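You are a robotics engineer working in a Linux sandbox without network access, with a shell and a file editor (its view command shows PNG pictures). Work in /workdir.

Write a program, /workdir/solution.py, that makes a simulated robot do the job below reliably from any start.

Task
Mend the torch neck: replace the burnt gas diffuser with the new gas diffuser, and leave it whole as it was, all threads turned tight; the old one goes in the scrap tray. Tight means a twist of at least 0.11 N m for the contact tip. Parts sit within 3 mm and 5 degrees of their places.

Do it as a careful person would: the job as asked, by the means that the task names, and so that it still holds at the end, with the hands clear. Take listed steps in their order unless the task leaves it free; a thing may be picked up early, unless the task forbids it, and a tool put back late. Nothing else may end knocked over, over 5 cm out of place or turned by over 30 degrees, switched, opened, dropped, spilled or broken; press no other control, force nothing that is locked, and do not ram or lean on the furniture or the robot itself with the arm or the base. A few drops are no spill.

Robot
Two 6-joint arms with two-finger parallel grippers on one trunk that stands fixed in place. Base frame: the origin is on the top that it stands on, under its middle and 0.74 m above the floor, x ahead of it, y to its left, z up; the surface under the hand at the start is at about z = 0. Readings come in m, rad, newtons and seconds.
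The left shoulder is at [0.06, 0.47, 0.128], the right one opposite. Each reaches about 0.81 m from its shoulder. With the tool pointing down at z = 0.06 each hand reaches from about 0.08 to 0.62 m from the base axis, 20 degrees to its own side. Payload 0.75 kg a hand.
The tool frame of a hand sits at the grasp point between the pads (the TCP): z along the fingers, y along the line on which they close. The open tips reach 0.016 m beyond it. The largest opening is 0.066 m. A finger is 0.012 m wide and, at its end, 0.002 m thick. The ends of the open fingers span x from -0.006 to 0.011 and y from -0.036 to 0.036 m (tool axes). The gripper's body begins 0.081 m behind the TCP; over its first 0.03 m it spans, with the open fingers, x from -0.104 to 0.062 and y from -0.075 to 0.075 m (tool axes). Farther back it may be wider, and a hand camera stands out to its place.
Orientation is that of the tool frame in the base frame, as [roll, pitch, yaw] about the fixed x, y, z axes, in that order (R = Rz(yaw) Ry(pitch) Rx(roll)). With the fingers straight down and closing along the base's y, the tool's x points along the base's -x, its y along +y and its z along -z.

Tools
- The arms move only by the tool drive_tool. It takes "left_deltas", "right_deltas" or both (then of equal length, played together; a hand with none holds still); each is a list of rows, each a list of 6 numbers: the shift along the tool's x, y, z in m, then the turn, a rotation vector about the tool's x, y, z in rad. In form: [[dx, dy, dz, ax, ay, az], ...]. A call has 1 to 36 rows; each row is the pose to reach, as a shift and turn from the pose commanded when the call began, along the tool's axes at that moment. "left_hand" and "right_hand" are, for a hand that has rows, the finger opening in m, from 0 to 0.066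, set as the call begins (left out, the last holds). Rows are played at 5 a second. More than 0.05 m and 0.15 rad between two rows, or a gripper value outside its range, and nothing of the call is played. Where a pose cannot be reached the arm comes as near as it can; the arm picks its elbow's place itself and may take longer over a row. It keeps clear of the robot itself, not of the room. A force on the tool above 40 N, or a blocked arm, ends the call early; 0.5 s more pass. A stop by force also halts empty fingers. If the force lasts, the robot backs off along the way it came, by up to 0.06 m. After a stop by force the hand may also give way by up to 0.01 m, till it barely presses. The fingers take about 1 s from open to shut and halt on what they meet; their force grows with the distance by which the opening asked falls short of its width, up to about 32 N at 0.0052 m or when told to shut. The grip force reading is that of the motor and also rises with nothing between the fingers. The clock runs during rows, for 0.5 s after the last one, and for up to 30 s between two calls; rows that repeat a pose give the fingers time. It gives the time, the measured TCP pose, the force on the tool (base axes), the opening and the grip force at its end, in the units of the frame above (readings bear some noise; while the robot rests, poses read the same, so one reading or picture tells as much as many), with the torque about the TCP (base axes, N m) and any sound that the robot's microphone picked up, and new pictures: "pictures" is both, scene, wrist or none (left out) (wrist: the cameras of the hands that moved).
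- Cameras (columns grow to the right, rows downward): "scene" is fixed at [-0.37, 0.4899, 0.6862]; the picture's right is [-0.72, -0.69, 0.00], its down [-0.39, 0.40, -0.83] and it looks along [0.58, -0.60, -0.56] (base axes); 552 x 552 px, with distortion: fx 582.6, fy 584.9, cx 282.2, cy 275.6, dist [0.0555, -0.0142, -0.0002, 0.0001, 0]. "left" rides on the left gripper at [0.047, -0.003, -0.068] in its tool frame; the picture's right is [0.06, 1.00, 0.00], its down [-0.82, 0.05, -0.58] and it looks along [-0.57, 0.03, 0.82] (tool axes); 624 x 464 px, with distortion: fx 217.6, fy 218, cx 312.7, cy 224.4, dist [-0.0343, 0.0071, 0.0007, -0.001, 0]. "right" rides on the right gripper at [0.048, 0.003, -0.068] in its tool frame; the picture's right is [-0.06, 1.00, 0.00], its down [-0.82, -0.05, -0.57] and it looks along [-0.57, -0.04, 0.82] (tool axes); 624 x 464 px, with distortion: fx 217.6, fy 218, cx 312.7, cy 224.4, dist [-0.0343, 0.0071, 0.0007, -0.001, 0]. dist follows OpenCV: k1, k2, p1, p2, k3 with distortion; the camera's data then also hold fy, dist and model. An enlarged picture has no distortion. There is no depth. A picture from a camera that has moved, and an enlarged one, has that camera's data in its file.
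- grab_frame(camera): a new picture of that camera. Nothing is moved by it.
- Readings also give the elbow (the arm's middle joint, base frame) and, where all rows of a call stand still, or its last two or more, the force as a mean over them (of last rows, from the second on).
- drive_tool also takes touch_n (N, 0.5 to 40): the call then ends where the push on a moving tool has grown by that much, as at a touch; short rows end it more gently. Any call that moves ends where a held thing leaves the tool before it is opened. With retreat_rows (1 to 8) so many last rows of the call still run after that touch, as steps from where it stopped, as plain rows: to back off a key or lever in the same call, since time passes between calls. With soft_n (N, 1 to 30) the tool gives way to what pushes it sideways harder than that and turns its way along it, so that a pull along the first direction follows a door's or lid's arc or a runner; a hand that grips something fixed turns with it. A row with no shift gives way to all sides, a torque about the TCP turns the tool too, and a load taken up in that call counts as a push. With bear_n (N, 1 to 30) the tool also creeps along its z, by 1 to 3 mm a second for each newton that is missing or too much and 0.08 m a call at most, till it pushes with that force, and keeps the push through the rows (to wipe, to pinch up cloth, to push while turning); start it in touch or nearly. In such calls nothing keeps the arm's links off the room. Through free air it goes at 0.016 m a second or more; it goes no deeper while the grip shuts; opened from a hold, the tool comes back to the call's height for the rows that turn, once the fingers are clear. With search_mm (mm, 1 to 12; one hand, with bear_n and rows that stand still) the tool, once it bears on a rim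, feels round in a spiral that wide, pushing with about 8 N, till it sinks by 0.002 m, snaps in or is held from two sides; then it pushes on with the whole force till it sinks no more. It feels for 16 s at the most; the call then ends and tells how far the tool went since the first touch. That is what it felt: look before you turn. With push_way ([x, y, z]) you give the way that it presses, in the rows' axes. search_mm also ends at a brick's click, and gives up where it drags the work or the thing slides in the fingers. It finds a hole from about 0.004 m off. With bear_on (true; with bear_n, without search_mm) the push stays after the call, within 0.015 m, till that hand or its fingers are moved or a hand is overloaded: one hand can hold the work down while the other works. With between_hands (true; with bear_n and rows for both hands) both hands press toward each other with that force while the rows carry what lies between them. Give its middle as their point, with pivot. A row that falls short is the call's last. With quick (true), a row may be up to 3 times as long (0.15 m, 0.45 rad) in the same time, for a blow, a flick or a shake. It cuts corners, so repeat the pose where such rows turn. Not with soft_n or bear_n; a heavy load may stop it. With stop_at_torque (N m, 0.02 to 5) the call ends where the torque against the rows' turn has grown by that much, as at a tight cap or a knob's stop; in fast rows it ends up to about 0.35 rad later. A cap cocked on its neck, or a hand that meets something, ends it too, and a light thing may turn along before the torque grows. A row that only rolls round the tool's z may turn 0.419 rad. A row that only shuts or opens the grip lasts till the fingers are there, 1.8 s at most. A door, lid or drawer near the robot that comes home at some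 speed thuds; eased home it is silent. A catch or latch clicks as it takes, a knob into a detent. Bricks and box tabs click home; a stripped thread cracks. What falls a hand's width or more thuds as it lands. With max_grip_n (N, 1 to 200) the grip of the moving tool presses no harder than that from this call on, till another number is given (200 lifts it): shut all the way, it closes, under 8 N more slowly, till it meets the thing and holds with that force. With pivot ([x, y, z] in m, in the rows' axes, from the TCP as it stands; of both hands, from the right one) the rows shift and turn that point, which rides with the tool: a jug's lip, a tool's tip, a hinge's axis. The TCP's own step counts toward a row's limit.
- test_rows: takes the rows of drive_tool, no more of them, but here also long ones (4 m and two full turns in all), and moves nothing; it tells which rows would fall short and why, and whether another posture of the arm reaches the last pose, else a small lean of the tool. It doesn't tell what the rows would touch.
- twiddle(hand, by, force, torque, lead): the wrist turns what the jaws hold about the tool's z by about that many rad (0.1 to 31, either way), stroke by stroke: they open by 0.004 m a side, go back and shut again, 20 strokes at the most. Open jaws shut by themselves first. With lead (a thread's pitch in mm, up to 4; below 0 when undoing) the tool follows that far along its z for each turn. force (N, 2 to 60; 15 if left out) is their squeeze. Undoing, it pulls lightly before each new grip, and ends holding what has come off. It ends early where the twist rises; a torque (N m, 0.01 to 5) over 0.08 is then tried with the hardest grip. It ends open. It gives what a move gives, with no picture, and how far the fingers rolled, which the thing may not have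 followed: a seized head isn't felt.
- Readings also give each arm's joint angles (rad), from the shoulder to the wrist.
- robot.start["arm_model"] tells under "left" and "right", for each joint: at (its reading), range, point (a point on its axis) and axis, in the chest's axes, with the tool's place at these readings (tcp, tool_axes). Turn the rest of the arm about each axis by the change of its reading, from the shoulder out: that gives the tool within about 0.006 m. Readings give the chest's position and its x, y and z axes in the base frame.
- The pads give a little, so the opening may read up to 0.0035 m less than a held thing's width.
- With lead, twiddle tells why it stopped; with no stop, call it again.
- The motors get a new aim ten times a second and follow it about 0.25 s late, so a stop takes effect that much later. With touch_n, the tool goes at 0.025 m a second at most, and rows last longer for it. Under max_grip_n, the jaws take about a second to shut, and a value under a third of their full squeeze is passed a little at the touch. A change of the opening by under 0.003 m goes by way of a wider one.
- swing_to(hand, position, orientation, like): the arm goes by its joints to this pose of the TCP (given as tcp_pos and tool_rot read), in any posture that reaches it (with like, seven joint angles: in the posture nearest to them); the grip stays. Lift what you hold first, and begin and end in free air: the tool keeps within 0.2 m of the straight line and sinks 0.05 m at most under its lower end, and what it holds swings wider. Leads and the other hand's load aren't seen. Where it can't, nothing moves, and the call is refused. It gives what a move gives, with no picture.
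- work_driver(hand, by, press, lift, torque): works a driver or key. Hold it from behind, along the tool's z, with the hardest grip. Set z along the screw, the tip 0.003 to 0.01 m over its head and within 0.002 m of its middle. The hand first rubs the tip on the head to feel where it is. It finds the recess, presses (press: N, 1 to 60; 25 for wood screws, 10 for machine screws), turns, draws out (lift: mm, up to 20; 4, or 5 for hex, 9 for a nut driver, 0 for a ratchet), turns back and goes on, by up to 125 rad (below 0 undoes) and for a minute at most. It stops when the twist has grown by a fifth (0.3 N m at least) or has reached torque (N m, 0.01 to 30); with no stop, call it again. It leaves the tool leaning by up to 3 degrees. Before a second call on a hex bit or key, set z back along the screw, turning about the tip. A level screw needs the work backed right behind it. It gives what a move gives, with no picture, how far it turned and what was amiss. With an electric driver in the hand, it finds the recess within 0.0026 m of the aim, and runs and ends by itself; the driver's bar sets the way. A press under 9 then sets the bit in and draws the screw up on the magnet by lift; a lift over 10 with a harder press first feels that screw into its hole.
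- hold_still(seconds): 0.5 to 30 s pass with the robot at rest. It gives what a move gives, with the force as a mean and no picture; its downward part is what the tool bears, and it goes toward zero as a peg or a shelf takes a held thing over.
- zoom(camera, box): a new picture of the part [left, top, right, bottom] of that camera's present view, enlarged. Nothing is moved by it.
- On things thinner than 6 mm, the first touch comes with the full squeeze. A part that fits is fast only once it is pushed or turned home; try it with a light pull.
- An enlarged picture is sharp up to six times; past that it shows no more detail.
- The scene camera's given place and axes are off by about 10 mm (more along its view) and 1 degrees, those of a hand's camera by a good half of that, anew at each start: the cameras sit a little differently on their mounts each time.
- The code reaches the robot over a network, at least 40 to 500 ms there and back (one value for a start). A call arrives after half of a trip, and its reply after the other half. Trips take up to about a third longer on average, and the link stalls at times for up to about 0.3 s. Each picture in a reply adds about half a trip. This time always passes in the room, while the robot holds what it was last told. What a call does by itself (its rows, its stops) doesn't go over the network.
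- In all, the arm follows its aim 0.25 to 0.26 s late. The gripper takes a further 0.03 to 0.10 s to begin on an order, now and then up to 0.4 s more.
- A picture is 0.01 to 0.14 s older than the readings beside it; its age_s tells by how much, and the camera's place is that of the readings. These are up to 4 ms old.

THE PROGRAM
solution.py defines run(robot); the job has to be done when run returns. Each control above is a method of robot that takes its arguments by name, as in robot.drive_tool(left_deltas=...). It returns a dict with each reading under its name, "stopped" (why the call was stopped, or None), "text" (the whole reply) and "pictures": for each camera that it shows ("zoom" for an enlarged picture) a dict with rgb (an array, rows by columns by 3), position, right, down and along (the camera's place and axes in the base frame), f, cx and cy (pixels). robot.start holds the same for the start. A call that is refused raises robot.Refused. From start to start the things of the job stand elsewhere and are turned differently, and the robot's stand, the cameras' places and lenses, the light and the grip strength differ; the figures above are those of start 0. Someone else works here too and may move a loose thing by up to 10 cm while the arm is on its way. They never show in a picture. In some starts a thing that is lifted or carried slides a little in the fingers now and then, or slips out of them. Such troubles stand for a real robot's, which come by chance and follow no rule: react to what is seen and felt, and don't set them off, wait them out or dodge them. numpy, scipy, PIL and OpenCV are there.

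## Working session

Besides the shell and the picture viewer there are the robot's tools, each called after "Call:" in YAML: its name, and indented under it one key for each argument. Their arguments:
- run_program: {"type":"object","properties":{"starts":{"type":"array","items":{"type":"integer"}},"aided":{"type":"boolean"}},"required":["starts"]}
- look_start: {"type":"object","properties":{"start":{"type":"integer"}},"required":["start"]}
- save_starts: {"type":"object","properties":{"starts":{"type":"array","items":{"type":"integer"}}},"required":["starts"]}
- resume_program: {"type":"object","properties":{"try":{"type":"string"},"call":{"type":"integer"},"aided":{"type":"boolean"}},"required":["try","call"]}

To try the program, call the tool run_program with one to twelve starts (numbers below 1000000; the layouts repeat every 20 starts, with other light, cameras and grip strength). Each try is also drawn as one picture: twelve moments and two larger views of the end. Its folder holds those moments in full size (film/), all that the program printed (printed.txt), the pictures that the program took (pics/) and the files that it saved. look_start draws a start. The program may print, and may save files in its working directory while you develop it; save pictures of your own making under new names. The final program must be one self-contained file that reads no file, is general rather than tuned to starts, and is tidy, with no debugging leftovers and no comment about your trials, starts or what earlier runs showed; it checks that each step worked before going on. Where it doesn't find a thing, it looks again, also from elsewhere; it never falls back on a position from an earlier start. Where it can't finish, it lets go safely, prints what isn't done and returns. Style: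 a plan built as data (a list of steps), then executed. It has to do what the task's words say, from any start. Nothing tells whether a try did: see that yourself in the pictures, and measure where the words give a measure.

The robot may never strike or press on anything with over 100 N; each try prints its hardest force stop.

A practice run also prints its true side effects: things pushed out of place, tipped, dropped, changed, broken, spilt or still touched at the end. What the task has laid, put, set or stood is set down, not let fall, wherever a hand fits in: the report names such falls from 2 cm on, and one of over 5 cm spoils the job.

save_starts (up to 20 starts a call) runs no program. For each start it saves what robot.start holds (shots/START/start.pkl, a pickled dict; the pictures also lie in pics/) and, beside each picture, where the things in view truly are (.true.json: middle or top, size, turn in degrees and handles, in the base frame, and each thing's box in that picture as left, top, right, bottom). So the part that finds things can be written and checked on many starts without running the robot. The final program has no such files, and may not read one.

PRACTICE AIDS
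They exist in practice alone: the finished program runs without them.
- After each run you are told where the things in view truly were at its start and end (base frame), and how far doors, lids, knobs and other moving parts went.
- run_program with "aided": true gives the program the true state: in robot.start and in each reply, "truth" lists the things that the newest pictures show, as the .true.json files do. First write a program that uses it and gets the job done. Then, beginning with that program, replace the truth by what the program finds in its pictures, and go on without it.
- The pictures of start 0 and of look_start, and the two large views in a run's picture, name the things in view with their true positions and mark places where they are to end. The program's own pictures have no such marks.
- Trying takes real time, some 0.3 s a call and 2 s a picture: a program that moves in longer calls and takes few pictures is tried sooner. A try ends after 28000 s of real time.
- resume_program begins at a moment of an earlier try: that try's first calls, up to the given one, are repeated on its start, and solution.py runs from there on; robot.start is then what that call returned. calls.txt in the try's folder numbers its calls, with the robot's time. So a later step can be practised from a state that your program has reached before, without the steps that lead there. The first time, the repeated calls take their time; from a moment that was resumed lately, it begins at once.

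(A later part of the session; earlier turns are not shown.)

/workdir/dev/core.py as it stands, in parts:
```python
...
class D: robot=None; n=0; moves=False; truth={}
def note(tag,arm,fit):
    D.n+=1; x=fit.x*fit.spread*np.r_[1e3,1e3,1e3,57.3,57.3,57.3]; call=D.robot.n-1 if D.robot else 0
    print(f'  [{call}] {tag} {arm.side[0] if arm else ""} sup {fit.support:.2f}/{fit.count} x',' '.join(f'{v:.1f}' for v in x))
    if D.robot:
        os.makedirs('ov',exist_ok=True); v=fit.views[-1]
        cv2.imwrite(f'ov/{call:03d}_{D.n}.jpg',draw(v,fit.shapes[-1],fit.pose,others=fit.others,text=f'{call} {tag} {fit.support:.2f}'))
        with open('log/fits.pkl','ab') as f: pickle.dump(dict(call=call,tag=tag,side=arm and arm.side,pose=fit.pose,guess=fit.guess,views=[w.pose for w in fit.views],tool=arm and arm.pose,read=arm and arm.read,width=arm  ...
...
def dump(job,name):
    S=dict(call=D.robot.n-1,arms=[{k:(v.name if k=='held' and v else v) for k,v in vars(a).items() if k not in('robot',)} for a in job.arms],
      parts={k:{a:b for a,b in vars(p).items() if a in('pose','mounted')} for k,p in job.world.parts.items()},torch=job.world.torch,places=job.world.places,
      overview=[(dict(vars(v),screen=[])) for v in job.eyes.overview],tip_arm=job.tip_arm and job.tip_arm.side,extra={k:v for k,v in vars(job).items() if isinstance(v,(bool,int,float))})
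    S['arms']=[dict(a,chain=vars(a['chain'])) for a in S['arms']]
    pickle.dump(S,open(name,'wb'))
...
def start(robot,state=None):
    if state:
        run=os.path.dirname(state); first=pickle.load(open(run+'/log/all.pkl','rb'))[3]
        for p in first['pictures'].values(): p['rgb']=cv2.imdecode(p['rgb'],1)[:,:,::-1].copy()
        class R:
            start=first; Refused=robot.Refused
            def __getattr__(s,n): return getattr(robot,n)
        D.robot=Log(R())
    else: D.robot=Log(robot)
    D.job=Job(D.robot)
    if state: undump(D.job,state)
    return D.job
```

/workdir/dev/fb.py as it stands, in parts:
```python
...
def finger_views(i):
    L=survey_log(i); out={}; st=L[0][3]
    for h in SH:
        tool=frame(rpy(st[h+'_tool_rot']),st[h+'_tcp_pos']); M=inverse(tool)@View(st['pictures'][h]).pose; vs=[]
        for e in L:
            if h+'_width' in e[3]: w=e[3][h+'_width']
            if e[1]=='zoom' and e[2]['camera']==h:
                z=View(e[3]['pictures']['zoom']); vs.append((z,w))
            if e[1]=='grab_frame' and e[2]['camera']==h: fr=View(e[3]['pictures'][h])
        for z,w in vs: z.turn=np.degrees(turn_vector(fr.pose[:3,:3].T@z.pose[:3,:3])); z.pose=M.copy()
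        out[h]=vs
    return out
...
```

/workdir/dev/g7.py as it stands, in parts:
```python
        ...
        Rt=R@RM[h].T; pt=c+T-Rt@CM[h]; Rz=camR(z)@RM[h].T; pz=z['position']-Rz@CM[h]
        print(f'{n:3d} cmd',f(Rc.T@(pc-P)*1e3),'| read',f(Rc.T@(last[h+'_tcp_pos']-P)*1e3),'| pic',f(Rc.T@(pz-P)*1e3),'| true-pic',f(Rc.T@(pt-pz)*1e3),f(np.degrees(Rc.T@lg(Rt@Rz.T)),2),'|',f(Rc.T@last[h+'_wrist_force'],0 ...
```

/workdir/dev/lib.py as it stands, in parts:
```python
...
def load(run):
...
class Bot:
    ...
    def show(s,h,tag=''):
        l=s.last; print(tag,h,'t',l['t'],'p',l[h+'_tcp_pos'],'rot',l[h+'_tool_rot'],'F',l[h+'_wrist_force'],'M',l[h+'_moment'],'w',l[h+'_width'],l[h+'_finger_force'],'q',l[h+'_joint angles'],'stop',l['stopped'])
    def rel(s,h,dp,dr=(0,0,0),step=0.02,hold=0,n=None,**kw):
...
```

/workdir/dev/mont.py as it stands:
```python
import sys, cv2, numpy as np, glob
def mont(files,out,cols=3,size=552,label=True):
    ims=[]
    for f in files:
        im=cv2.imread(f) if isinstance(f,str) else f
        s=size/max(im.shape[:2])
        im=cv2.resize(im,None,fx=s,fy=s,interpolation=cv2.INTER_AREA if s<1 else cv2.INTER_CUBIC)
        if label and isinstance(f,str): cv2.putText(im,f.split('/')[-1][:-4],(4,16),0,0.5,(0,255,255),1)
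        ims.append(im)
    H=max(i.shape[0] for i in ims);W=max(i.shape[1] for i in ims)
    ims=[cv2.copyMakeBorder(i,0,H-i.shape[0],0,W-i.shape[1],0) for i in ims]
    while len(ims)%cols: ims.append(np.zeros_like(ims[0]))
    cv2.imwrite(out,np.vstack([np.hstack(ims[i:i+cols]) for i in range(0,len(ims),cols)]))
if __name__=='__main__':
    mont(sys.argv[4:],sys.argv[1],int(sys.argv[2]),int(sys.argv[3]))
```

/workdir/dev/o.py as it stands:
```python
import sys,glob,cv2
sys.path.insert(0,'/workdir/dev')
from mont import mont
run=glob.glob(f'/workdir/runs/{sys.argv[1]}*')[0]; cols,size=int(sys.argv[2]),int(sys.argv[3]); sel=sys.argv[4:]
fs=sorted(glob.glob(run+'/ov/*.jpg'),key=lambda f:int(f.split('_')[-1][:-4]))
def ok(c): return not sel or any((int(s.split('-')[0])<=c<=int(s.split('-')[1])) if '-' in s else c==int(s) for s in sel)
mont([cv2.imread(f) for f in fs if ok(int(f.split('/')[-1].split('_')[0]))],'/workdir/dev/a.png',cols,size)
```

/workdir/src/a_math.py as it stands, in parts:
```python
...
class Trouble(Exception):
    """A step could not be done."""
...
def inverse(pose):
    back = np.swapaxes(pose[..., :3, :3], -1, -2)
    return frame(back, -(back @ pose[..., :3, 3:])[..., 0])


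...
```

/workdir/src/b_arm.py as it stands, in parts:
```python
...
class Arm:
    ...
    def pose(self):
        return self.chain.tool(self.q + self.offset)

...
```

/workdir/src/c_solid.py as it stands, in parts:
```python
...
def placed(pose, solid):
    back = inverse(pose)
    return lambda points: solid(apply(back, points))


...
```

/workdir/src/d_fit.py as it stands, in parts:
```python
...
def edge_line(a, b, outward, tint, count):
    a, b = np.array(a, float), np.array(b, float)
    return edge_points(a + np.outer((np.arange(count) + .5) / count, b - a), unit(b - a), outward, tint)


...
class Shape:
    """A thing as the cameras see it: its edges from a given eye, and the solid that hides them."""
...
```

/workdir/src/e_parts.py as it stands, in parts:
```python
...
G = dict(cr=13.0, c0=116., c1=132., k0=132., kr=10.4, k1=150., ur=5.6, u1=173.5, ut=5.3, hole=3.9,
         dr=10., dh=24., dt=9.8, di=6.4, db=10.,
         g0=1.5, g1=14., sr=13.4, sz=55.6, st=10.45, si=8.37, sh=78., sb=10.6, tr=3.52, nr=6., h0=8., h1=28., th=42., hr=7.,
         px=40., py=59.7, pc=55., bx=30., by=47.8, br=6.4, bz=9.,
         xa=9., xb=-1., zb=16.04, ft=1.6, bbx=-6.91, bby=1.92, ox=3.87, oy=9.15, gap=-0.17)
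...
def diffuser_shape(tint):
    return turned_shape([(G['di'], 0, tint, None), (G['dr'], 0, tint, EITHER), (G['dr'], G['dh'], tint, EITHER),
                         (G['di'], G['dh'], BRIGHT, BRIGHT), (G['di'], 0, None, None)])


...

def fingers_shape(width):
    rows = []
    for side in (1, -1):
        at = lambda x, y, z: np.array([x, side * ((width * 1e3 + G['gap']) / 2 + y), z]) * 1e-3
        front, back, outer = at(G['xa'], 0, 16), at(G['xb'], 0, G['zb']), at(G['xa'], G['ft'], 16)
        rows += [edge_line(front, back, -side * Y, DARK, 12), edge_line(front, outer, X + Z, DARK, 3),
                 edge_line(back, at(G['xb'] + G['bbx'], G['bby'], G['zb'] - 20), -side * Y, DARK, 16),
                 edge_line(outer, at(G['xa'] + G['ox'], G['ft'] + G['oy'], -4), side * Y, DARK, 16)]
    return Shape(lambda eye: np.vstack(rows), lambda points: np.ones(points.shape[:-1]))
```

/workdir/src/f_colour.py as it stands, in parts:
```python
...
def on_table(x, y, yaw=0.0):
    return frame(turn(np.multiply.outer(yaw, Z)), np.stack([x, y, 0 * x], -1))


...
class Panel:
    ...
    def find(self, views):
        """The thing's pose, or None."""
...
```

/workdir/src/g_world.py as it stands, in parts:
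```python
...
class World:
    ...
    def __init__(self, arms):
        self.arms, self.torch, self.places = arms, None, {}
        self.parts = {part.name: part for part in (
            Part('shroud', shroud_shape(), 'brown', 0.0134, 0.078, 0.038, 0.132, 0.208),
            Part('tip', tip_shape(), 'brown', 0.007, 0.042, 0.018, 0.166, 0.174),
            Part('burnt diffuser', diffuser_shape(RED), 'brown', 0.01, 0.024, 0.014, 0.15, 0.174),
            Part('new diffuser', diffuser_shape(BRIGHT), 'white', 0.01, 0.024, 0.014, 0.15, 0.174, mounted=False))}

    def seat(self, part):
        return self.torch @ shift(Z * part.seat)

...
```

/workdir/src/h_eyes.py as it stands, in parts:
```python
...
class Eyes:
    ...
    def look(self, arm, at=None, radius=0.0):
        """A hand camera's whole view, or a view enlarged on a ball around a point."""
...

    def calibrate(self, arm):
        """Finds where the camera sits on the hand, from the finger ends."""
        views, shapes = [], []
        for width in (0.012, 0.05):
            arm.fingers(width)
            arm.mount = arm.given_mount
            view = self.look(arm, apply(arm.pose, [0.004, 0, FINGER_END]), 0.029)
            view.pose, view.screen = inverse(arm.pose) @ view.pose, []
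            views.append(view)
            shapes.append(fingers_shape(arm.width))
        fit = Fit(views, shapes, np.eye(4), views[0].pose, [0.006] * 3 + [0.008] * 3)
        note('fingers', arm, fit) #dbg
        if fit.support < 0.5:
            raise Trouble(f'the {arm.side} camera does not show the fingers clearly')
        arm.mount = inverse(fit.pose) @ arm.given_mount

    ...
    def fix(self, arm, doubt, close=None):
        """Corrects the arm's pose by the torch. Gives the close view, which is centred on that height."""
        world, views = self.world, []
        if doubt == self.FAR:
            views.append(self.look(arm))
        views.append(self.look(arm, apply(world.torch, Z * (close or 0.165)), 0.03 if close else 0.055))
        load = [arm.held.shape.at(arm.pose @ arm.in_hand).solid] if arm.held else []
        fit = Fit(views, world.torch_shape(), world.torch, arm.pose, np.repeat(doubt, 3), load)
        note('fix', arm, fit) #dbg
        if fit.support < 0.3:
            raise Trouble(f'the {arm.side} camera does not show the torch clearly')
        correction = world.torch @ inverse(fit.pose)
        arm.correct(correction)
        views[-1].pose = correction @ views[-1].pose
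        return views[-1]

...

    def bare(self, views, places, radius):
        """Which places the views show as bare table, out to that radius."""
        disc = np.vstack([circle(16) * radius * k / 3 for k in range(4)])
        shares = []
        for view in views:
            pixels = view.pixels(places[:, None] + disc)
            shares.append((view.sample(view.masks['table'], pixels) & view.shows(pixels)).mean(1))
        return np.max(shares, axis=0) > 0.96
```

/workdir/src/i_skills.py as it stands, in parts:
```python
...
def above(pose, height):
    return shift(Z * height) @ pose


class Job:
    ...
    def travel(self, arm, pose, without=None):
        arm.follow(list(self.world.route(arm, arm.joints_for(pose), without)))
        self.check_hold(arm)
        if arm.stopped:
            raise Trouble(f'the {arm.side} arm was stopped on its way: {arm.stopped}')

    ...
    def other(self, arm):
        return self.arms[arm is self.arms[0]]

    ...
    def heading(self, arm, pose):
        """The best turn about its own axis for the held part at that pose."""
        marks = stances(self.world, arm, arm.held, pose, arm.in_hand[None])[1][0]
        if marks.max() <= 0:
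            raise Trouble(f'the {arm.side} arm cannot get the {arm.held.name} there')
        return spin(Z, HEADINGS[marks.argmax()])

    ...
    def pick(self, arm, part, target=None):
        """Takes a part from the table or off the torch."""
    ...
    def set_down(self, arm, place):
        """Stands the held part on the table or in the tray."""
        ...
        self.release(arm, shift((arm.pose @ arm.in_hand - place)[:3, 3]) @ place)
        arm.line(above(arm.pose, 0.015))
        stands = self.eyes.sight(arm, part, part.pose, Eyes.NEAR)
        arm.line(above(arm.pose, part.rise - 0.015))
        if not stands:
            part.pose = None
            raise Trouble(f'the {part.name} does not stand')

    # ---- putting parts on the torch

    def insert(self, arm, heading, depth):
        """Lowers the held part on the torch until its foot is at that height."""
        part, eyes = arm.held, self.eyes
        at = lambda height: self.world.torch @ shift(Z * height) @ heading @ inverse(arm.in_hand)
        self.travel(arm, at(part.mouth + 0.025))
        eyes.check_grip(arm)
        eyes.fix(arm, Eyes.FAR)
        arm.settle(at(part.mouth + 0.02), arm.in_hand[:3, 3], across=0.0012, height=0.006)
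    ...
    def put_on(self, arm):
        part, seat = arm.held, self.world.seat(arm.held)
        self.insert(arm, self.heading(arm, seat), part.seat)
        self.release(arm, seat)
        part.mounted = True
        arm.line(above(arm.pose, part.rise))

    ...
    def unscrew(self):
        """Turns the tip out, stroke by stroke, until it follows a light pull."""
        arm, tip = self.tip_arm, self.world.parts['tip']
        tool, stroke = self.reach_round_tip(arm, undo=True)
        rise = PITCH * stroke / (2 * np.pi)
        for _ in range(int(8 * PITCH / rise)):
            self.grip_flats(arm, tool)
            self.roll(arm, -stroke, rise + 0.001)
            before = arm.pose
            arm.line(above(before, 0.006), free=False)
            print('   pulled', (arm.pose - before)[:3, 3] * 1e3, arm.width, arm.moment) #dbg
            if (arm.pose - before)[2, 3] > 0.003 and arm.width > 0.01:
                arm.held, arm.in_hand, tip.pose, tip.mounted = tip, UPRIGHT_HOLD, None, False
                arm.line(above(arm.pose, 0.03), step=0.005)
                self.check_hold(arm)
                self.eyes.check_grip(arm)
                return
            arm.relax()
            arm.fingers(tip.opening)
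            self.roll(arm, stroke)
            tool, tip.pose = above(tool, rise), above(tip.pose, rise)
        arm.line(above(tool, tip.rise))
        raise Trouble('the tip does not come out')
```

View /workdir/dev/a.png

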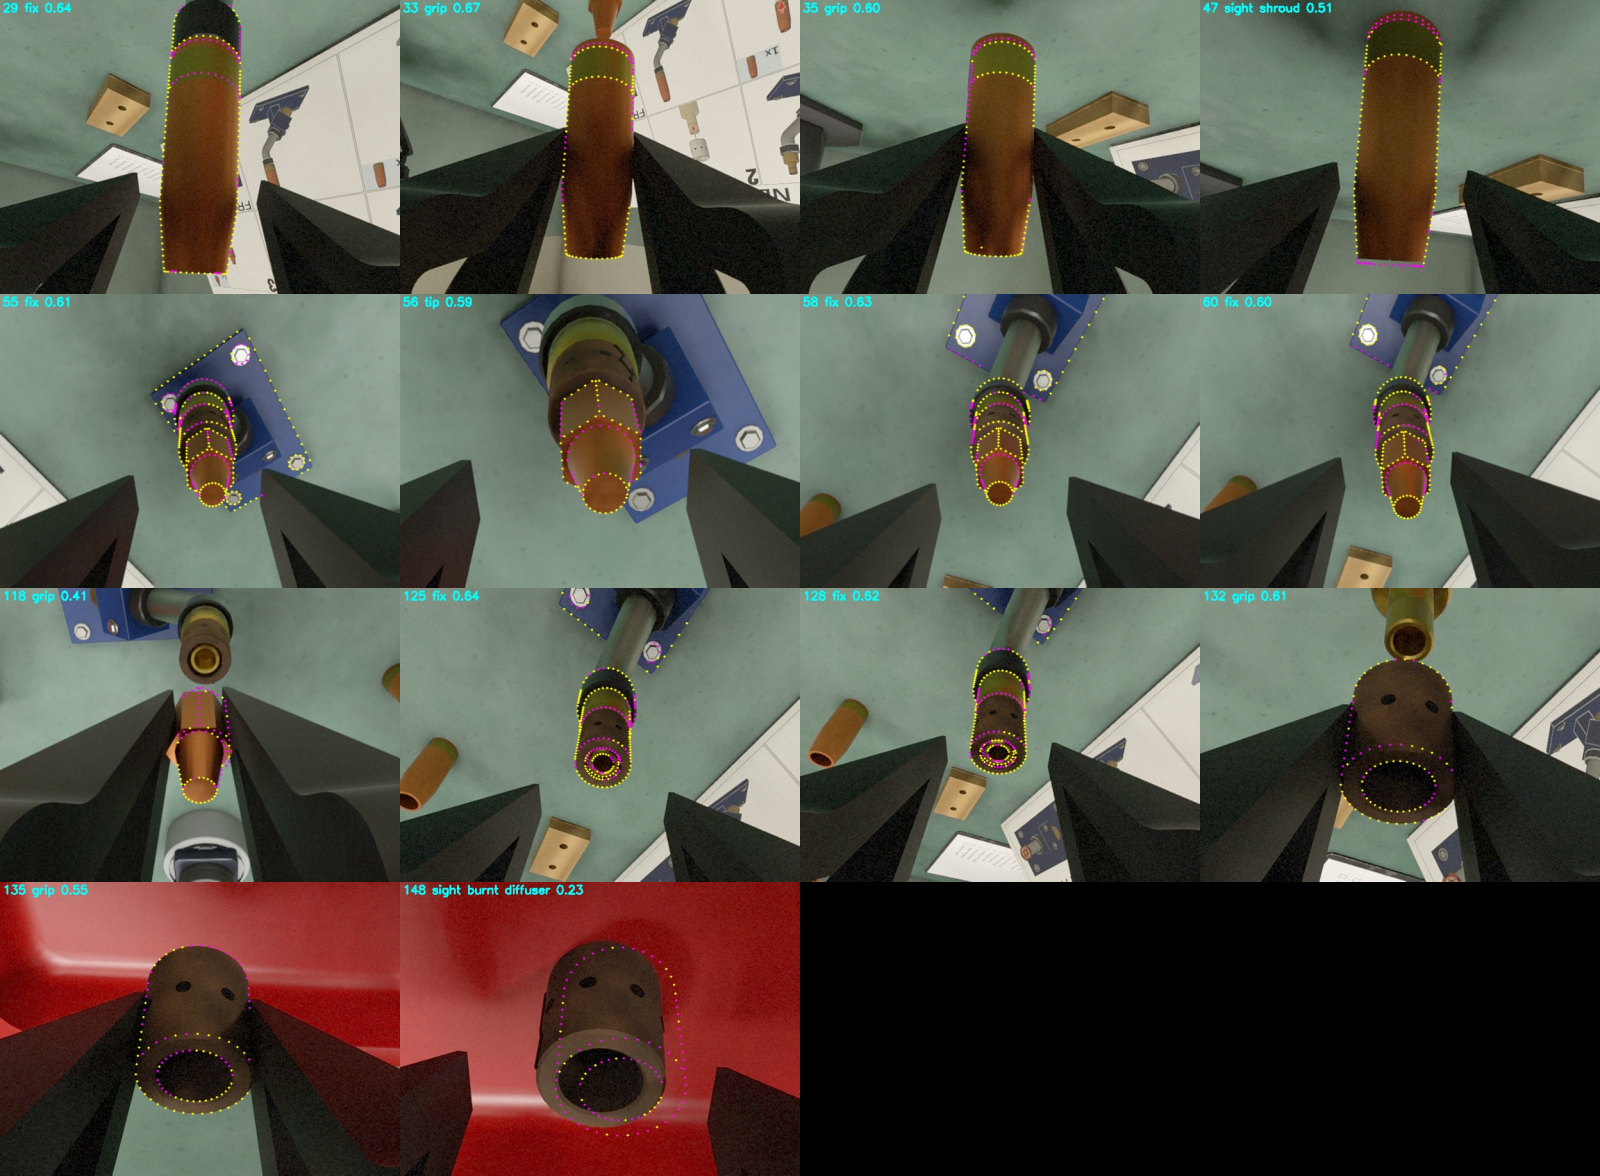

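```bash
cd /workdir; python - <<'E'
s=open('src/e_parts.py').read()
s=s.replace("def fingers_shape","""def tray_shape():
    half = np.array([G['ta'], G['tb'], 0]) * 1e-3
    runs = {tuple(out): np.cross(Z, out) * (half - 0.02) for out in (X, -X, Y, -Y)}
    rim = np.vstack([edge_line(out * half + 0.03 * Z - run, out * half + 0.03 * Z + run, out, RED, 16)
                     for out, run in runs.items()])
    return Shape(lambda eye: rim, lambda points: np.ones(points.shape[:-1]))


def fingers_shape""").replace("g0=1.5,","ta=65., tb=50., g0=2.5,")
open('src/e_parts.py','w').write(s)
s=open('src/g_world.py').read()
s=s.replace("diffuser_shape(RED)","diffuser_shape((-.25, -.1, -.65))")
open('src/g_world.py','w').write(s)
s=open('src/h_eyes.py').read()
s=s.replace("""    def bare(self""","""    def sight_tray(self, arm, anew):
        \"\"\"Finds the tray in a hand camera's view, near its last place or anew; tells whether it is there.\"\"\"
        view = self.look(arm)
        guess = TRAY.find([view]) if anew else self.world.places.get('tray')
        if guess is None:
            return False
        fit = Fit([view], tray_shape(), guess, guess, [0.012, 0.012, 0.005, 0.02, 0.02, 0.1], self.load(arm))
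        note('tray', arm, fit) #dbg
        if fit.support > 0.55:
            self.world.places['tray'] = on_table(*fit.pose[:2, 3], np.arctan2(fit.pose[1, 0], fit.pose[0, 0]))
        return fit.support > 0.55

    def bare(self""")
s=s.replace("""        load = [arm.held.shape.at(arm.pose @ arm.in_hand).solid] if arm.held else []
""","").replace("np.repeat(doubt, 3), load)","np.repeat(doubt, 3), self.load(arm))")
s=s.replace("""    def calibrate(self""","""    def load(self, arm):
        return [placed(arm.pose @ arm.in_hand, arm.held.shape.solid)] if arm.held else []

    def calibrate(self""")
open('src/h_eyes.py','w').write(s)
s=open('src/i_skills.py').read()
s=s.replace("(arm.pose - before)[2, 3] > 0.003","(arm.pose - before)[2, 3] > 0.002")
s=s.replace("""    # ---- putting parts on the torch
""","""    def tray_floor(self):
        return above(self.world.places['tray'], 0.004)

    def put_in_tray(self, arm):
        for height in (0.13, 0.06):
            place = self.tray_floor() @ self.heading(arm, self.tray_floor())
            self.travel(arm, above(place @ inverse(arm.in_hand), height))
            if not (self.eyes.sight_tray(arm, False) or self.eyes.sight_tray(arm, True)):
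                raise Trouble('the scrap tray is not where it was')
        self.set_down(arm, self.tray_floor())

    # ---- putting parts on the torch
""")
open('src/i_skills.py','w').write(s)
E
cat > solution.py <<'E'
import sys; sys.path.insert(0,'/workdir/dev')
from core import *
def run(robot):
    J=start(robot,'/workdir/runs/021_start2/s5.pkl'); W=J.world; P=W.parts; L,R=J.arms; O=J.other(J.tip_arm)
    J.put_in_tray(O); dump(J,'s6.pkl')
    J.pick(O,P['new diffuser'],W.seat(P['new diffuser'])); dump(J,'s7.pkl'); D.moves=True
    J.put_on(O); dump(J,'s8.pkl')
E
python -c "
import pickle;print([pickle.load(open(f'runs/021_start2/s{i}.pkl','rb'))['call'] for i in range(1,6)])"; sed -n 128,134p runs/021_start2/calls.txt
```

```text
[21, 33, 48, 118, 132]
128 283.0 s zoom
129 284.8 s drive_tool
130 286.2 s drive_tool
131 289.1 s drive_tool
132 289.4 s zoom
133 298.1 s drive_tool
134 300.5 s drive_tool
```

Call:
resume_program:
  try: "021_start2"
  call: 132
  aided: true

```text
start 2: the program crashed; ended at 325 s after 21 calls; force stops 0; side effects: tn tip is still touched; picture: runs/022_start2/film.png
truly, at the start (base frame, m): gas diffuser middle [0.118, -0.215, 0.012], turned 131.0 degrees; contact tip middle [0.29, -0.01, 0.187], turned -90.0 degrees; gas shroud middle [0.29, -0.01, 0.171], turned -90.0 degrees; scrap tray top [0.254, 0.243, 0.004], turned -106.0 degrees; scrap tray middle [0.254, 0.243, 0.015], turned -106.0 degrees; tip block middle [0.357, -0.241, 0.01], turned -83.0 degrees; clipboard middle [0.57, -0.45, 0.009], turned -86.0 degrees
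truly, at the end (base frame, m): gas diffuser middle [0.118, -0.215, 0.012], turned 131.0 degrees; contact tip middle [0.227, -0.411, 0.129], turned -39.0 degrees; gas shroud middle [0.205, -0.18, 0.039], turned -103.0 degrees; burnt gas diffuser middle [0.248, 0.242, 0.016], turned -46.0 degrees; scrap tray top [0.256, 0.242, 0.004], turned -106.0 degrees; scrap tray middle [0.256, 0.242, 0.015], turned -106.0 degrees; tip block middle [0.357, -0.241, 0.01], turned -83.0 degrees; clipboard middle [0.57, -0.45, 0.009], turned -86.0 degrees; leaflet middle [0.544, -0.068, 0.133], turned -88.0 degrees
  [134] tray l sup 0.99/48 x -8.0 -16.5 2.3 -0.2 0.1 1.3
  [136] tray l sup 0.99/38 x 2.8 -6.5 6.5 -0.5 -0.0 0.3
  [138] grip l sup 0.54/96 x 0.7 -0.6 -0.9 -0.0 3.2 -0.1
  [152] sight burnt diffuser l sup 0.36/106 x -3.1 0.6 -0.7 0.3 -0.1 0.0
Traceback (most recent call last):
  File "solution.py", line 5, in run
    J.put_in_tray(O); dump(J,'s6.pkl')
    ~~~~~~~~~~~~~^^^
  File "/workdir/src/i_skills.py", line 186, in put_in_tray
    self.set_down(arm, self.tray_floor())
    ~~~~~~~~~~~~~^^^^^^^^^^^^^^^^^^^^^^^^
  File "/workdir/src/i_skills.py", line 175, in set_down
    raise Trouble(f'the {part.name} does not stand')
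core.Trouble: the burnt diffuser does not stand
```

```bash
cd /workdir; python dev/o.py 022 2 700; cat > dev/m.py <<'E'
import sys,glob
from core import *
run=glob.glob(f'/workdir/runs/{sys.argv[1]}*')[0]; h=sys.argv[2]; a,b=int(sys.argv[3]),int(sys.argv[4])
with open(run+'/log/all.pkl','rb') as f:
    n0=None
    while True:
        try: n,name,kw,r=pickle.load(f)
        except EOFError: break
        if a<=n<=b and h+'_deltas' in kw:
            print(n,len(kw[h+'_deltas']),'d',np.round(np.array(kw[h+'_deltas'][-1])*1e3,1),'p',np.array(r[h+'_tcp_pos'])*1e3,'F',r[h+'_wrist_force'],'Mz',r[h+'_moment'][2],'w',r[h+'_width'],r[h+'_finger_force'],r['stopped'] or '',r['text'][r['text'].find('heard'):][:80] if 'heard' in r['text'] else '')
E
cd dev; python m.py 022 left 137 152
```

```text
137 11 d [12.7 -5.3 18.3  4.6  3.9 -4.3] p [250.5 247.2  70.1] F [1.5, -0.3, 7.2] Mz 0.1 w 0.0191 19.8  
139 7 d [  7.6  -1.5  19.6   3.1 -55.4   5.5] p [247.9 247.   48.8] F [1.4, -0.7, 6.4] Mz 0.14 w 0.0191 19.8  
140 2 d [ 0.8  0.1  2.9 -4.4 -3.5  5.4] p [247.8 247.3  46.2] F [1.5, -0.5, 7.4] Mz 0.14 w 0.0191 19.5  
141 2 d [ 0.6 -0.2  3.   2.1 -3.1 -3. ] p [248.3 247.   42.9] F [0.0, -0.7, 6.2] Mz 0.14 w 0.0191 19.8  
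142 2 d [ 1.4 -0.3  2.8  2.3  4.8  4. ] p [247.7 246.7  40.3] F [0.9, -0.7, 7.0] Mz 0.21 w 0.0191 19.4  
143 2 d [ 0.7  0.4  2.9 -1.5  0.4 -3.3] p [248.  246.3  37.6] F [-0.7, -1.3, 6.5] Mz 0.18 w 0.0191 19.9  
144 2 d [ 1.3  0.5  2.8 -0.5  1.5 -6.8] p [247.7 247.   34. ] F [-0.2, -1.7, 6.2] Mz 0.14 w 0.0191 19.9  
145 2 d [ 0.8 -0.1  2.9  2.7 -0.6  2.1] p [248.2 246.6  31.4] F [0.6, -1.1, 6.6] Mz 0.18 w 0.0191 19.9  
146 2 d [ 1.4  0.   2.7  3.6 -0.5  4.2] p [247.8 246.3  29. ] F [1.0, -4.8, 10.6] Mz 0.2 w 0.0191 20.2  
147 2 d [-0.9 -1.5  1.6 -5.7  0.5 -0.7] p [248.1 246.   28.9] F [-6.1, 9.7, 9.7] Mz -0.03 w 0.0189 20.1  
148 2 d [ 3.1  1.3  3.  -2.3  4.4  1.9] p [249.  245.4  28.6] F [-2.6, 1.2, 19.6] Mz 0.19 w 0.0191 20.1  
149 2 d [ -7.2  -2.3  -7.9  16.3 -24.3  -1.2] p [249.2 245.2  28.6] F [-1.2, 1.2, 1.6] Mz 0.0 w 0.0191 20.0  
150 1 d [0. 0. 0. 0. 0. 0.] p [249.2 245.3  28.6] F [0.5, 0.5, 0.7] Mz -0.02 w 0.038 0.1  
151 3 d [ -9.4  -0.7 -18.2   5.  -15.6  -4.8] p [249.  246.2  40.8] F [0.6, -1.3, -11.0] Mz -0.11 w 0.038 0.2  
```

View /workdir/dev/a.png

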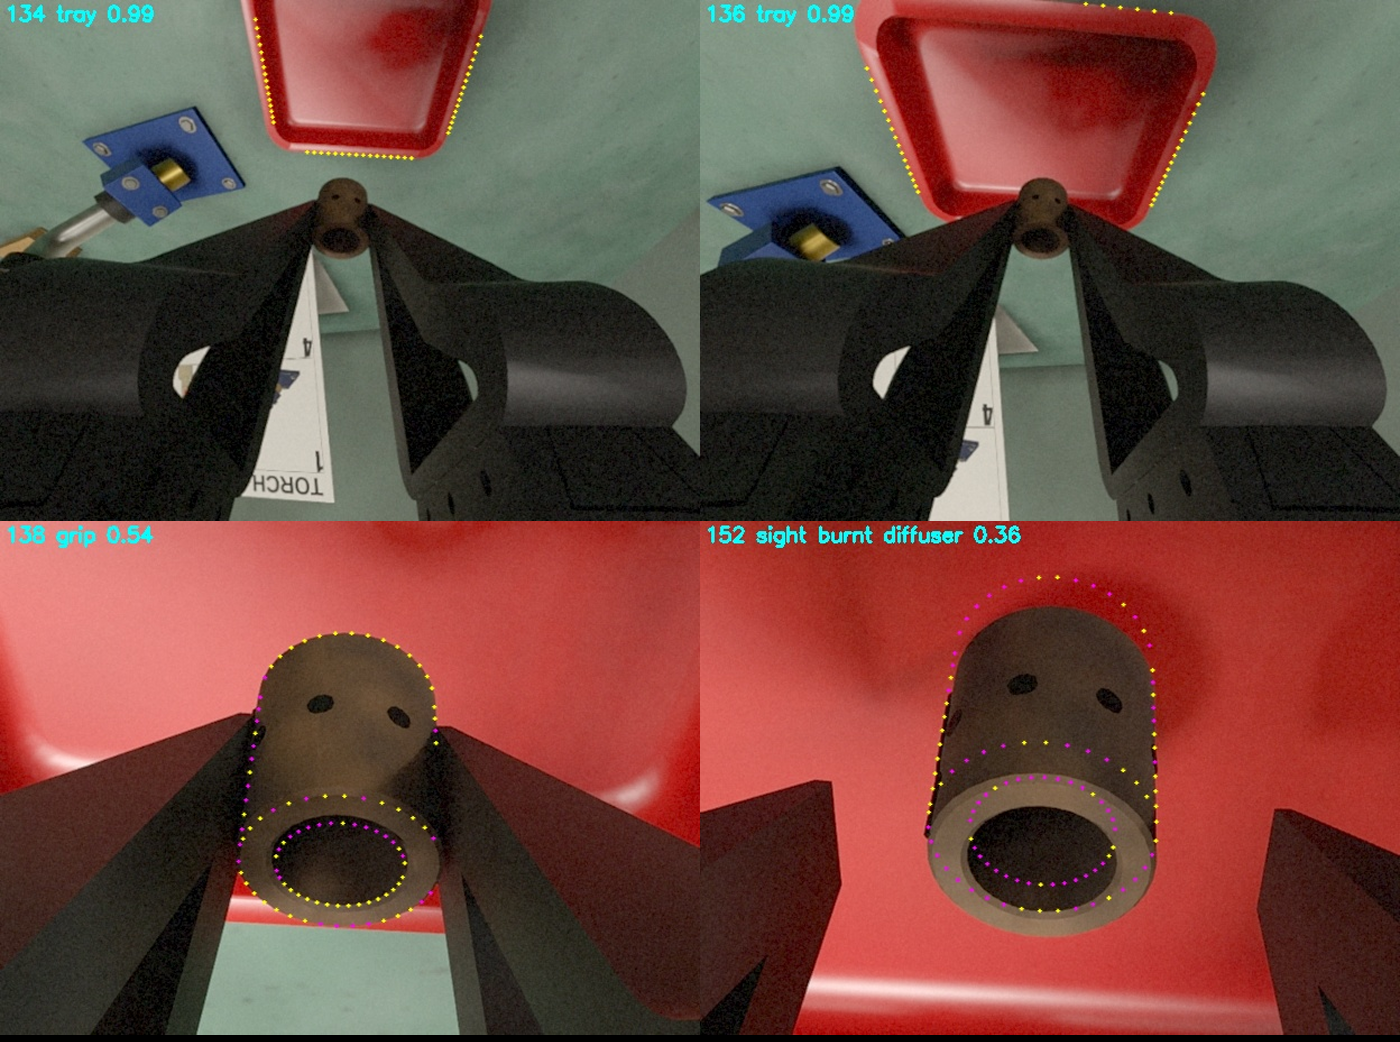

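```bash
cd /workdir; cat > solution.py <<'E'
import sys; sys.path.insert(0,'/workdir/dev')
from core import *
def run(robot):
    J=start(robot,'/workdir/runs/021_start2/s5.pkl'); W=J.world; P=W.parts; L,R=J.arms; O=J.other(J.tip_arm)
    try: J.put_in_tray(O)
    except Trouble as e: print(e)
    dump(J,'s6.pkl')
    J.pick(O,P['new diffuser'],W.seat(P['new diffuser'])); dump(J,'s7.pkl'); D.moves=True
    J.put_on(O); dump(J,'s8.pkl')
E
```

```text
(no output)
```

Call:
resume_program:
  try: "021_start2"
  call: 132
  aided: true

```text
start 2: the program ran to its end; ended at 423 s after 95 calls; force stops 0; side effects: tn tip is still touched; picture: runs/023_start2/film.png
truly, at the start (base frame, m): gas diffuser middle [0.118, -0.215, 0.012], turned 131.0 degrees; contact tip middle [0.29, -0.01, 0.187], turned -90.0 degrees; gas shroud middle [0.29, -0.01, 0.171], turned -90.0 degrees; scrap tray top [0.254, 0.243, 0.004], turned -106.0 degrees; scrap tray middle [0.254, 0.243, 0.015], turned -106.0 degrees; tip block middle [0.357, -0.241, 0.01], turned -83.0 degrees; clipboard middle [0.57, -0.45, 0.009], turned -86.0 degrees
truly, at the end (base frame, m): gas diffuser middle [0.29, -0.009, 0.162], turned 143.0 degrees; contact tip middle [0.227, -0.411, 0.13], turned -39.0 degrees; gas shroud middle [0.205, -0.18, 0.039], turned -103.0 degrees; burnt gas diffuser middle [0.253, 0.245, 0.016], turned -46.0 degrees; scrap tray top [0.255, 0.242, 0.004], turned -106.0 degrees; tip block middle [0.357, -0.241, 0.01], turned -83.0 degrees; leaflet middle [0.544, -0.068, 0.133], turned -88.0 degrees; scrap tray middle [0.255, 0.242, 0.015], turned -106.0 degrees; clipboard middle [0.57, -0.45, 0.009], turned -86.0 degrees
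  0 -2  3] 
     [202] l to [290.27   -6.944 190.242] miss [ 1.4 -1.8  6.5] dq [ -1   4  15   1 -11  -3] err [ 1 -5 -8 -1 -5  5] 
  [203] grip l sup 0.42/95 x -0.2 0.2 0.3 -0.0 0.1 0.0
  [204] fix l sup 0.53/101 x -0.7 0.6 0.2 0.2 -0.1 -0.2
   foot [  1.057  -1.397 171.916]
     [205] l to [290.201  -7.207 206.771] miss [-0.9 -0.3 -1.8] dq [  2  -1 -39  -8  56   1] err [ 0  2  2 -6 -2  7] 
  [206] grip l sup 0.45/96 x -0.1 0.0 0.0 -0.0 -0.1 0.0
  [207] fix l sup 0.62/81 x 0.5 -0.9 -0.2 -0.2 0.0 0.1
     [208] l to [290.23   -7.302 202.118] miss [1.7 0.8 1.9] dq [ -4   0   9  15  -9 -13] err [ 4 -2 -4 -2  4 -2] 
     [209] l to [290.23   -7.302 199.091] miss [1.8 1.2 2.4] dq [ -4   3  12   2 -14   1] err [ 3 -1 -6  5  9 -9] 
     [210] l to [290.23   -7.302 194.405] miss [2.1 0.3 2.9] dq [ -3   4  18  -5 -23   9] err [  2   0  -9   7   8 -12] 
     [211] l to [290.23   -7.302 194.185] miss [ 2.1 -0.7  2.6] dq [-2  0 10 -7 -9 12] err [ 4  0 -6 -3 -1  7] 
     [212] l to [290.23   -7.302 191.826] miss [ 1.7 -1.3  2.3] dq [-4  1 13  3 -7 -8] err [ 4 -1 -2 -7 -9 10] 
     [213] l to [290.23   -7.302 187.296] miss [ 1.8 -1.4  3.5] dq [ -4   4  14   8  -5 -10] err [ 4 -1 -6 -8 -5 10] 
     [214] l to [290.23   -7.302 183.894] miss [ 1.9 -1.3  2.2] dq [ -4   3  14   8  -5 -11] err [  5  -2   0  -8 -13  10] 
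     [215] l to [290.23   -7.302 183.206] miss [ 1.9 -1.2  2.4] dq [ -5   2   2   8  11 -10] err [ 4 -1 -2 -6 -9  7] 
     [216] l to [290.23   -7.302 180.769] miss [ 1.9 -0.8  4.4] dq [-4  3  8  6  1 -7] err [ 2 -3 -8  3  1 -2] 
     [217] l to [290.23   -7.302 178.17 ] miss [ 1.9 -0.8  4.6] dq [-2  4 14 -3 -9  2] err [ 2 -3 -8  2  1  0] 
     [218] l to [290.23   -7.302 175.781] miss [ 1.8 -0.7  4.9] dq [-2  5 14 -1 -8  0] err [ 2 -3 -8  3  2 -1] 
     [219] l to [290.23   -7.302 173.665] miss [ 2.  -0.7  4.7] dq [-2  5 13 -3 -8  0] err [ 2 -3 -8  5  1 -1] 
     [220] l to [290.23   -7.302 171.345] miss [ 2.  -0.6  4.5] dq [-2  5 13 -5 -8  1] err [ 2 -3 -7  4  0  1] 
     [221] l to [290.23   -7.302 168.856] miss [ 2.3 -0.6  4.8] dq [-2  5 12 -4 -8 -2] err [ 2 -3 -8  6  1 -2] 
     [222] l to [290.23   -7.302 166.75 ] miss [ 2.3 -0.7  6.9] dq [-2  5 13 -6 -8  2] err [  2  -5 -13   6   8  -2] 
  [223] grip l sup 0.47/97 x 1.5 -0.3 -1.3 -0.0 0.2 -0.0
  [224] fix l sup 0.51/101 x -0.5 1.4 2.5 0.0 -0.0 -0.0
   foot [  0.849  -1.157 149.328]
     [227] l to [289.589  -5.859 219.777] miss [-1.2  1.3 -4.9] dq [   0  -23 -120   -5  142    8] err [ 0  6  2 -4 11  4]
```

```bash
cd /workdir; cut -c1-170 runs/023_start2/printed.txt | head -50; python dev/o.py 023 3 533 156-224
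```

```text
  [134] tray l sup 0.98/48 x -8.1 -16.3 2.2 -0.2 0.1 1.3
  [136] tray l sup 0.90/43 x -0.2 -4.2 0.9 -0.7 0.0 0.5
  [138] grip l sup 0.63/89 x 0.7 -0.8 -0.9 -0.1 3.0 -0.1
  [151] sight burnt diffuser l sup 0.33/105 x -2.7 0.9 -1.0 0.0 -0.2 0.0
the burnt diffuser does not stand
  [156] sight new diffuser l sup 0.72/107 x 11.0 -5.3 1.8 -0.4 -1.1 -0.0
  [160] sight new diffuser l sup 0.48/109 x 1.1 0.1 0.4 -0.1 -0.1 -0.0
  [164] grip l sup 0.43/99 x -0.6 0.1 1.3 0.1 0.1 0.0
     [165] l to [290.565  -7.52  224.169] miss [0.6 2.  2.4] dq [ 383 -725  697 -123    6  209] err [  3 -10   9  -2  -7   2] 
  [166] grip l sup 0.46/96 x 1.6 0.2 -0.3 -0.2 -0.4 -0.0
  [168] fix l sup 0.68/318 x -0.6 -0.4 -2.9 0.2 -0.3 -0.1
     [169] l to [290.6    -6.207 221.433] miss [1.1 0.1 1.4] dq [-3  0  7  2 -3 -3] err [ 1 -2  0  2 -4 -4] 
     [170] l to [290.401  -5.993 221.243] miss [-0.1 -0.3  0.3] dq [-2  0  4 -1  0  1] err [-1 -1  2  2 -4 -3] 
     [171] l to [289.653  -6.275 207.474] miss [-0.4 -0.6  2.9] dq [ -1  10  30  -1 -29   2] err [ 0 -1 -7 -5  6  5] 
  [172] grip l sup 0.43/96 x -0.1 0.0 -1.1 0.2 0.1 0.0
  [173] fix l sup 0.56/104 x -0.0 -0.2 -0.5 -0.4 0.1 0.3
     [174] l to [289.694  -6.329 207.043] miss [-0.4  0.2 -2.6] dq [ -3   1   9  14  -8 -10] err [ 0  1  7  0 -7  0] 
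     [175] l to [289.694  -6.329 201.47 ] miss [-0.1 -0.1  1.5] dq [  0   2   8   1 -11   0] err [ 0 -2 -1 -2  0  2] 
     [176] l to [289.694  -6.329 197.999] miss [-0.3  0.5  1.3] dq [  0   4  10   2 -11  -2] err [ 0 -4  2  0 -1  0] 
     [177] l to [289.694  -6.329 196.285] miss [0.  0.1 1.4] dq [ 0  5  2  1 -4  0] err [ 0 -3  1  0 -2  0] 
     [178] l to [289.694  -6.329 192.678] miss [0.2 0.  5. ] dq [  0   5   8   0 -10   0] err [ 0 -6 -7  0  7 -1] 
     [179] l to [289.694  -6.329 190.684] miss [ 0.7 -0.8  7.1] dq [  0   7  12   0 -13   0] err [  0  -6 -12   0   8  -1] 
  [180] grip l sup 0.45/98 x 0.6 -0.2 0.2 0.1 0.6 -0.0
  [181] fix l sup 0.51/100 x -0.5 1.0 -1.5 0.3 0.1 -0.2
   foot [  0.356  -2.259 169.963]
     [182] l to [289.57   -5.626 208.293] miss [-0.4 -0.9 -1.7] dq [  5 -13 -24 -14  37  11] err [-3  5 -3  6  2 -6] 
  [183] grip l sup 0.44/96 x -0.5 0.2 1.1 0.0 -0.8 0.0
  [184] fix l sup 0.55/93 x 0.6 -0.6 0.5 -0.1 0.2 0.0
     [185] l to [289.722  -6.298 204.379] miss [0.5 0.1 4.2] dq [ 1  7 -5 -5 10  4] err [ 3 -8  1 -7 -6  5] 
     [186] l to [289.722  -6.298 203.703] miss [0.8 0.2 4.5] dq [-3  8  0  7  4 -5] err [ 4 -8 -1 -7 -4  7] 
     [187] l to [289.722  -6.298 201.405] miss [0.9 0.7 2. ] dq [-4  9  7  8 -4 -8] err [ 3 -3 -2 -3  2  2] 
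     [188] l to [289.722  -6.298 200.489] miss [-0.3  0.5  0.1] dq [-3  4  4  3 -5 -2] err [ 0 -2  3 -1 -1 -3] 
     [189] l to [289.722  -6.298 197.658] miss [ 0.3 -0.5  0.3] dq [ 0  4  5  2 -8  3] err [ 1  3 -5 -4  4  4] 
     [190] l to [289.722  -6.298 194.958] miss [ 0.6 -1.   2.1] dq [ -1  -1  12   4 -12  -4] err [ 0 -1 -3  3 -3 -3] 
     [191] l to [289.722  -6.298 192.041] miss [ 0.6 -0.9  5. ] dq [ 0  2 11 -3 -6  3] err [-1 -6 -2  4 -6  1] 
     [192] l to [289.722  -6.298 190.083] miss [ 0.7 -1.1  6.8] dq [ 1  7  7 -4  0 -1] err [ 0 -8 -6  4 -3  2] 
  [193] grip l sup 0.43/98 x -0.0 -0.1 -0.3 0.1 -0.1 -0.0
  [194] fix l sup 0.49/101 x -0.8 0.7 1.1 0.2 0.0 -0.2
   foot [ -0.13   -0.582 171.913]
     [195] l to [289.868  -6.262 207.517] miss [-1.4 -0.7 -2.9] dq [  5   4 -47 -16  61   7] err [ -4   1   9   6 -10   1] 
  [196] grip l sup 0.45/97 x -0.6 -0.1 0.5 -0.1 -1.1 -0.0
  [197] fix l sup 0.58/78 x 0.3 -0.9 -1.0 -0.2 0.2 0.1
     [198] l to [290.27   -6.944 200.976] miss [ 0.  -0.2  2.6] dq [  0  13 -18   2  28  -7] err [ 1 -1 -7 -5  7  2] 
     [199] l to [290.27   -6.944 198.657] miss [0.3 0.4 1.9] dq [ -1   2  13   5 -14  -2] err [ 1 -3 -2 -1  3 -5] 
     [200] l to [290.27   -6.944 197.614] miss [0.5 0.  1.6] dq [-1  3  5  1 -7  4] err [ 1 -1 -4 -1  4  3] 
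     [201] l to [290.27   -6.944 194.207] miss [ 0.7 -1.   3. ] dq [ -1   2  13   1 -14  -3] err [ 1 -1 -5  0 -2  3] 
     [202] l to [290.27   -6.944 190.242] miss [ 1.4 -1.8  6.5] dq [ -1   4  15   1 -11  -3] err [ 1 -5 -8 -1 -5  5] 
  [203] grip l sup 0.42/95 x -0.2 0.2 0.3 -0.0 0.1 0.0
  [204] fix l sup 0.53/101 x -0.7 0.6 0.2 0.2 -0.1 -0.2
   foot [  1.057  -1.397 171.916]
```

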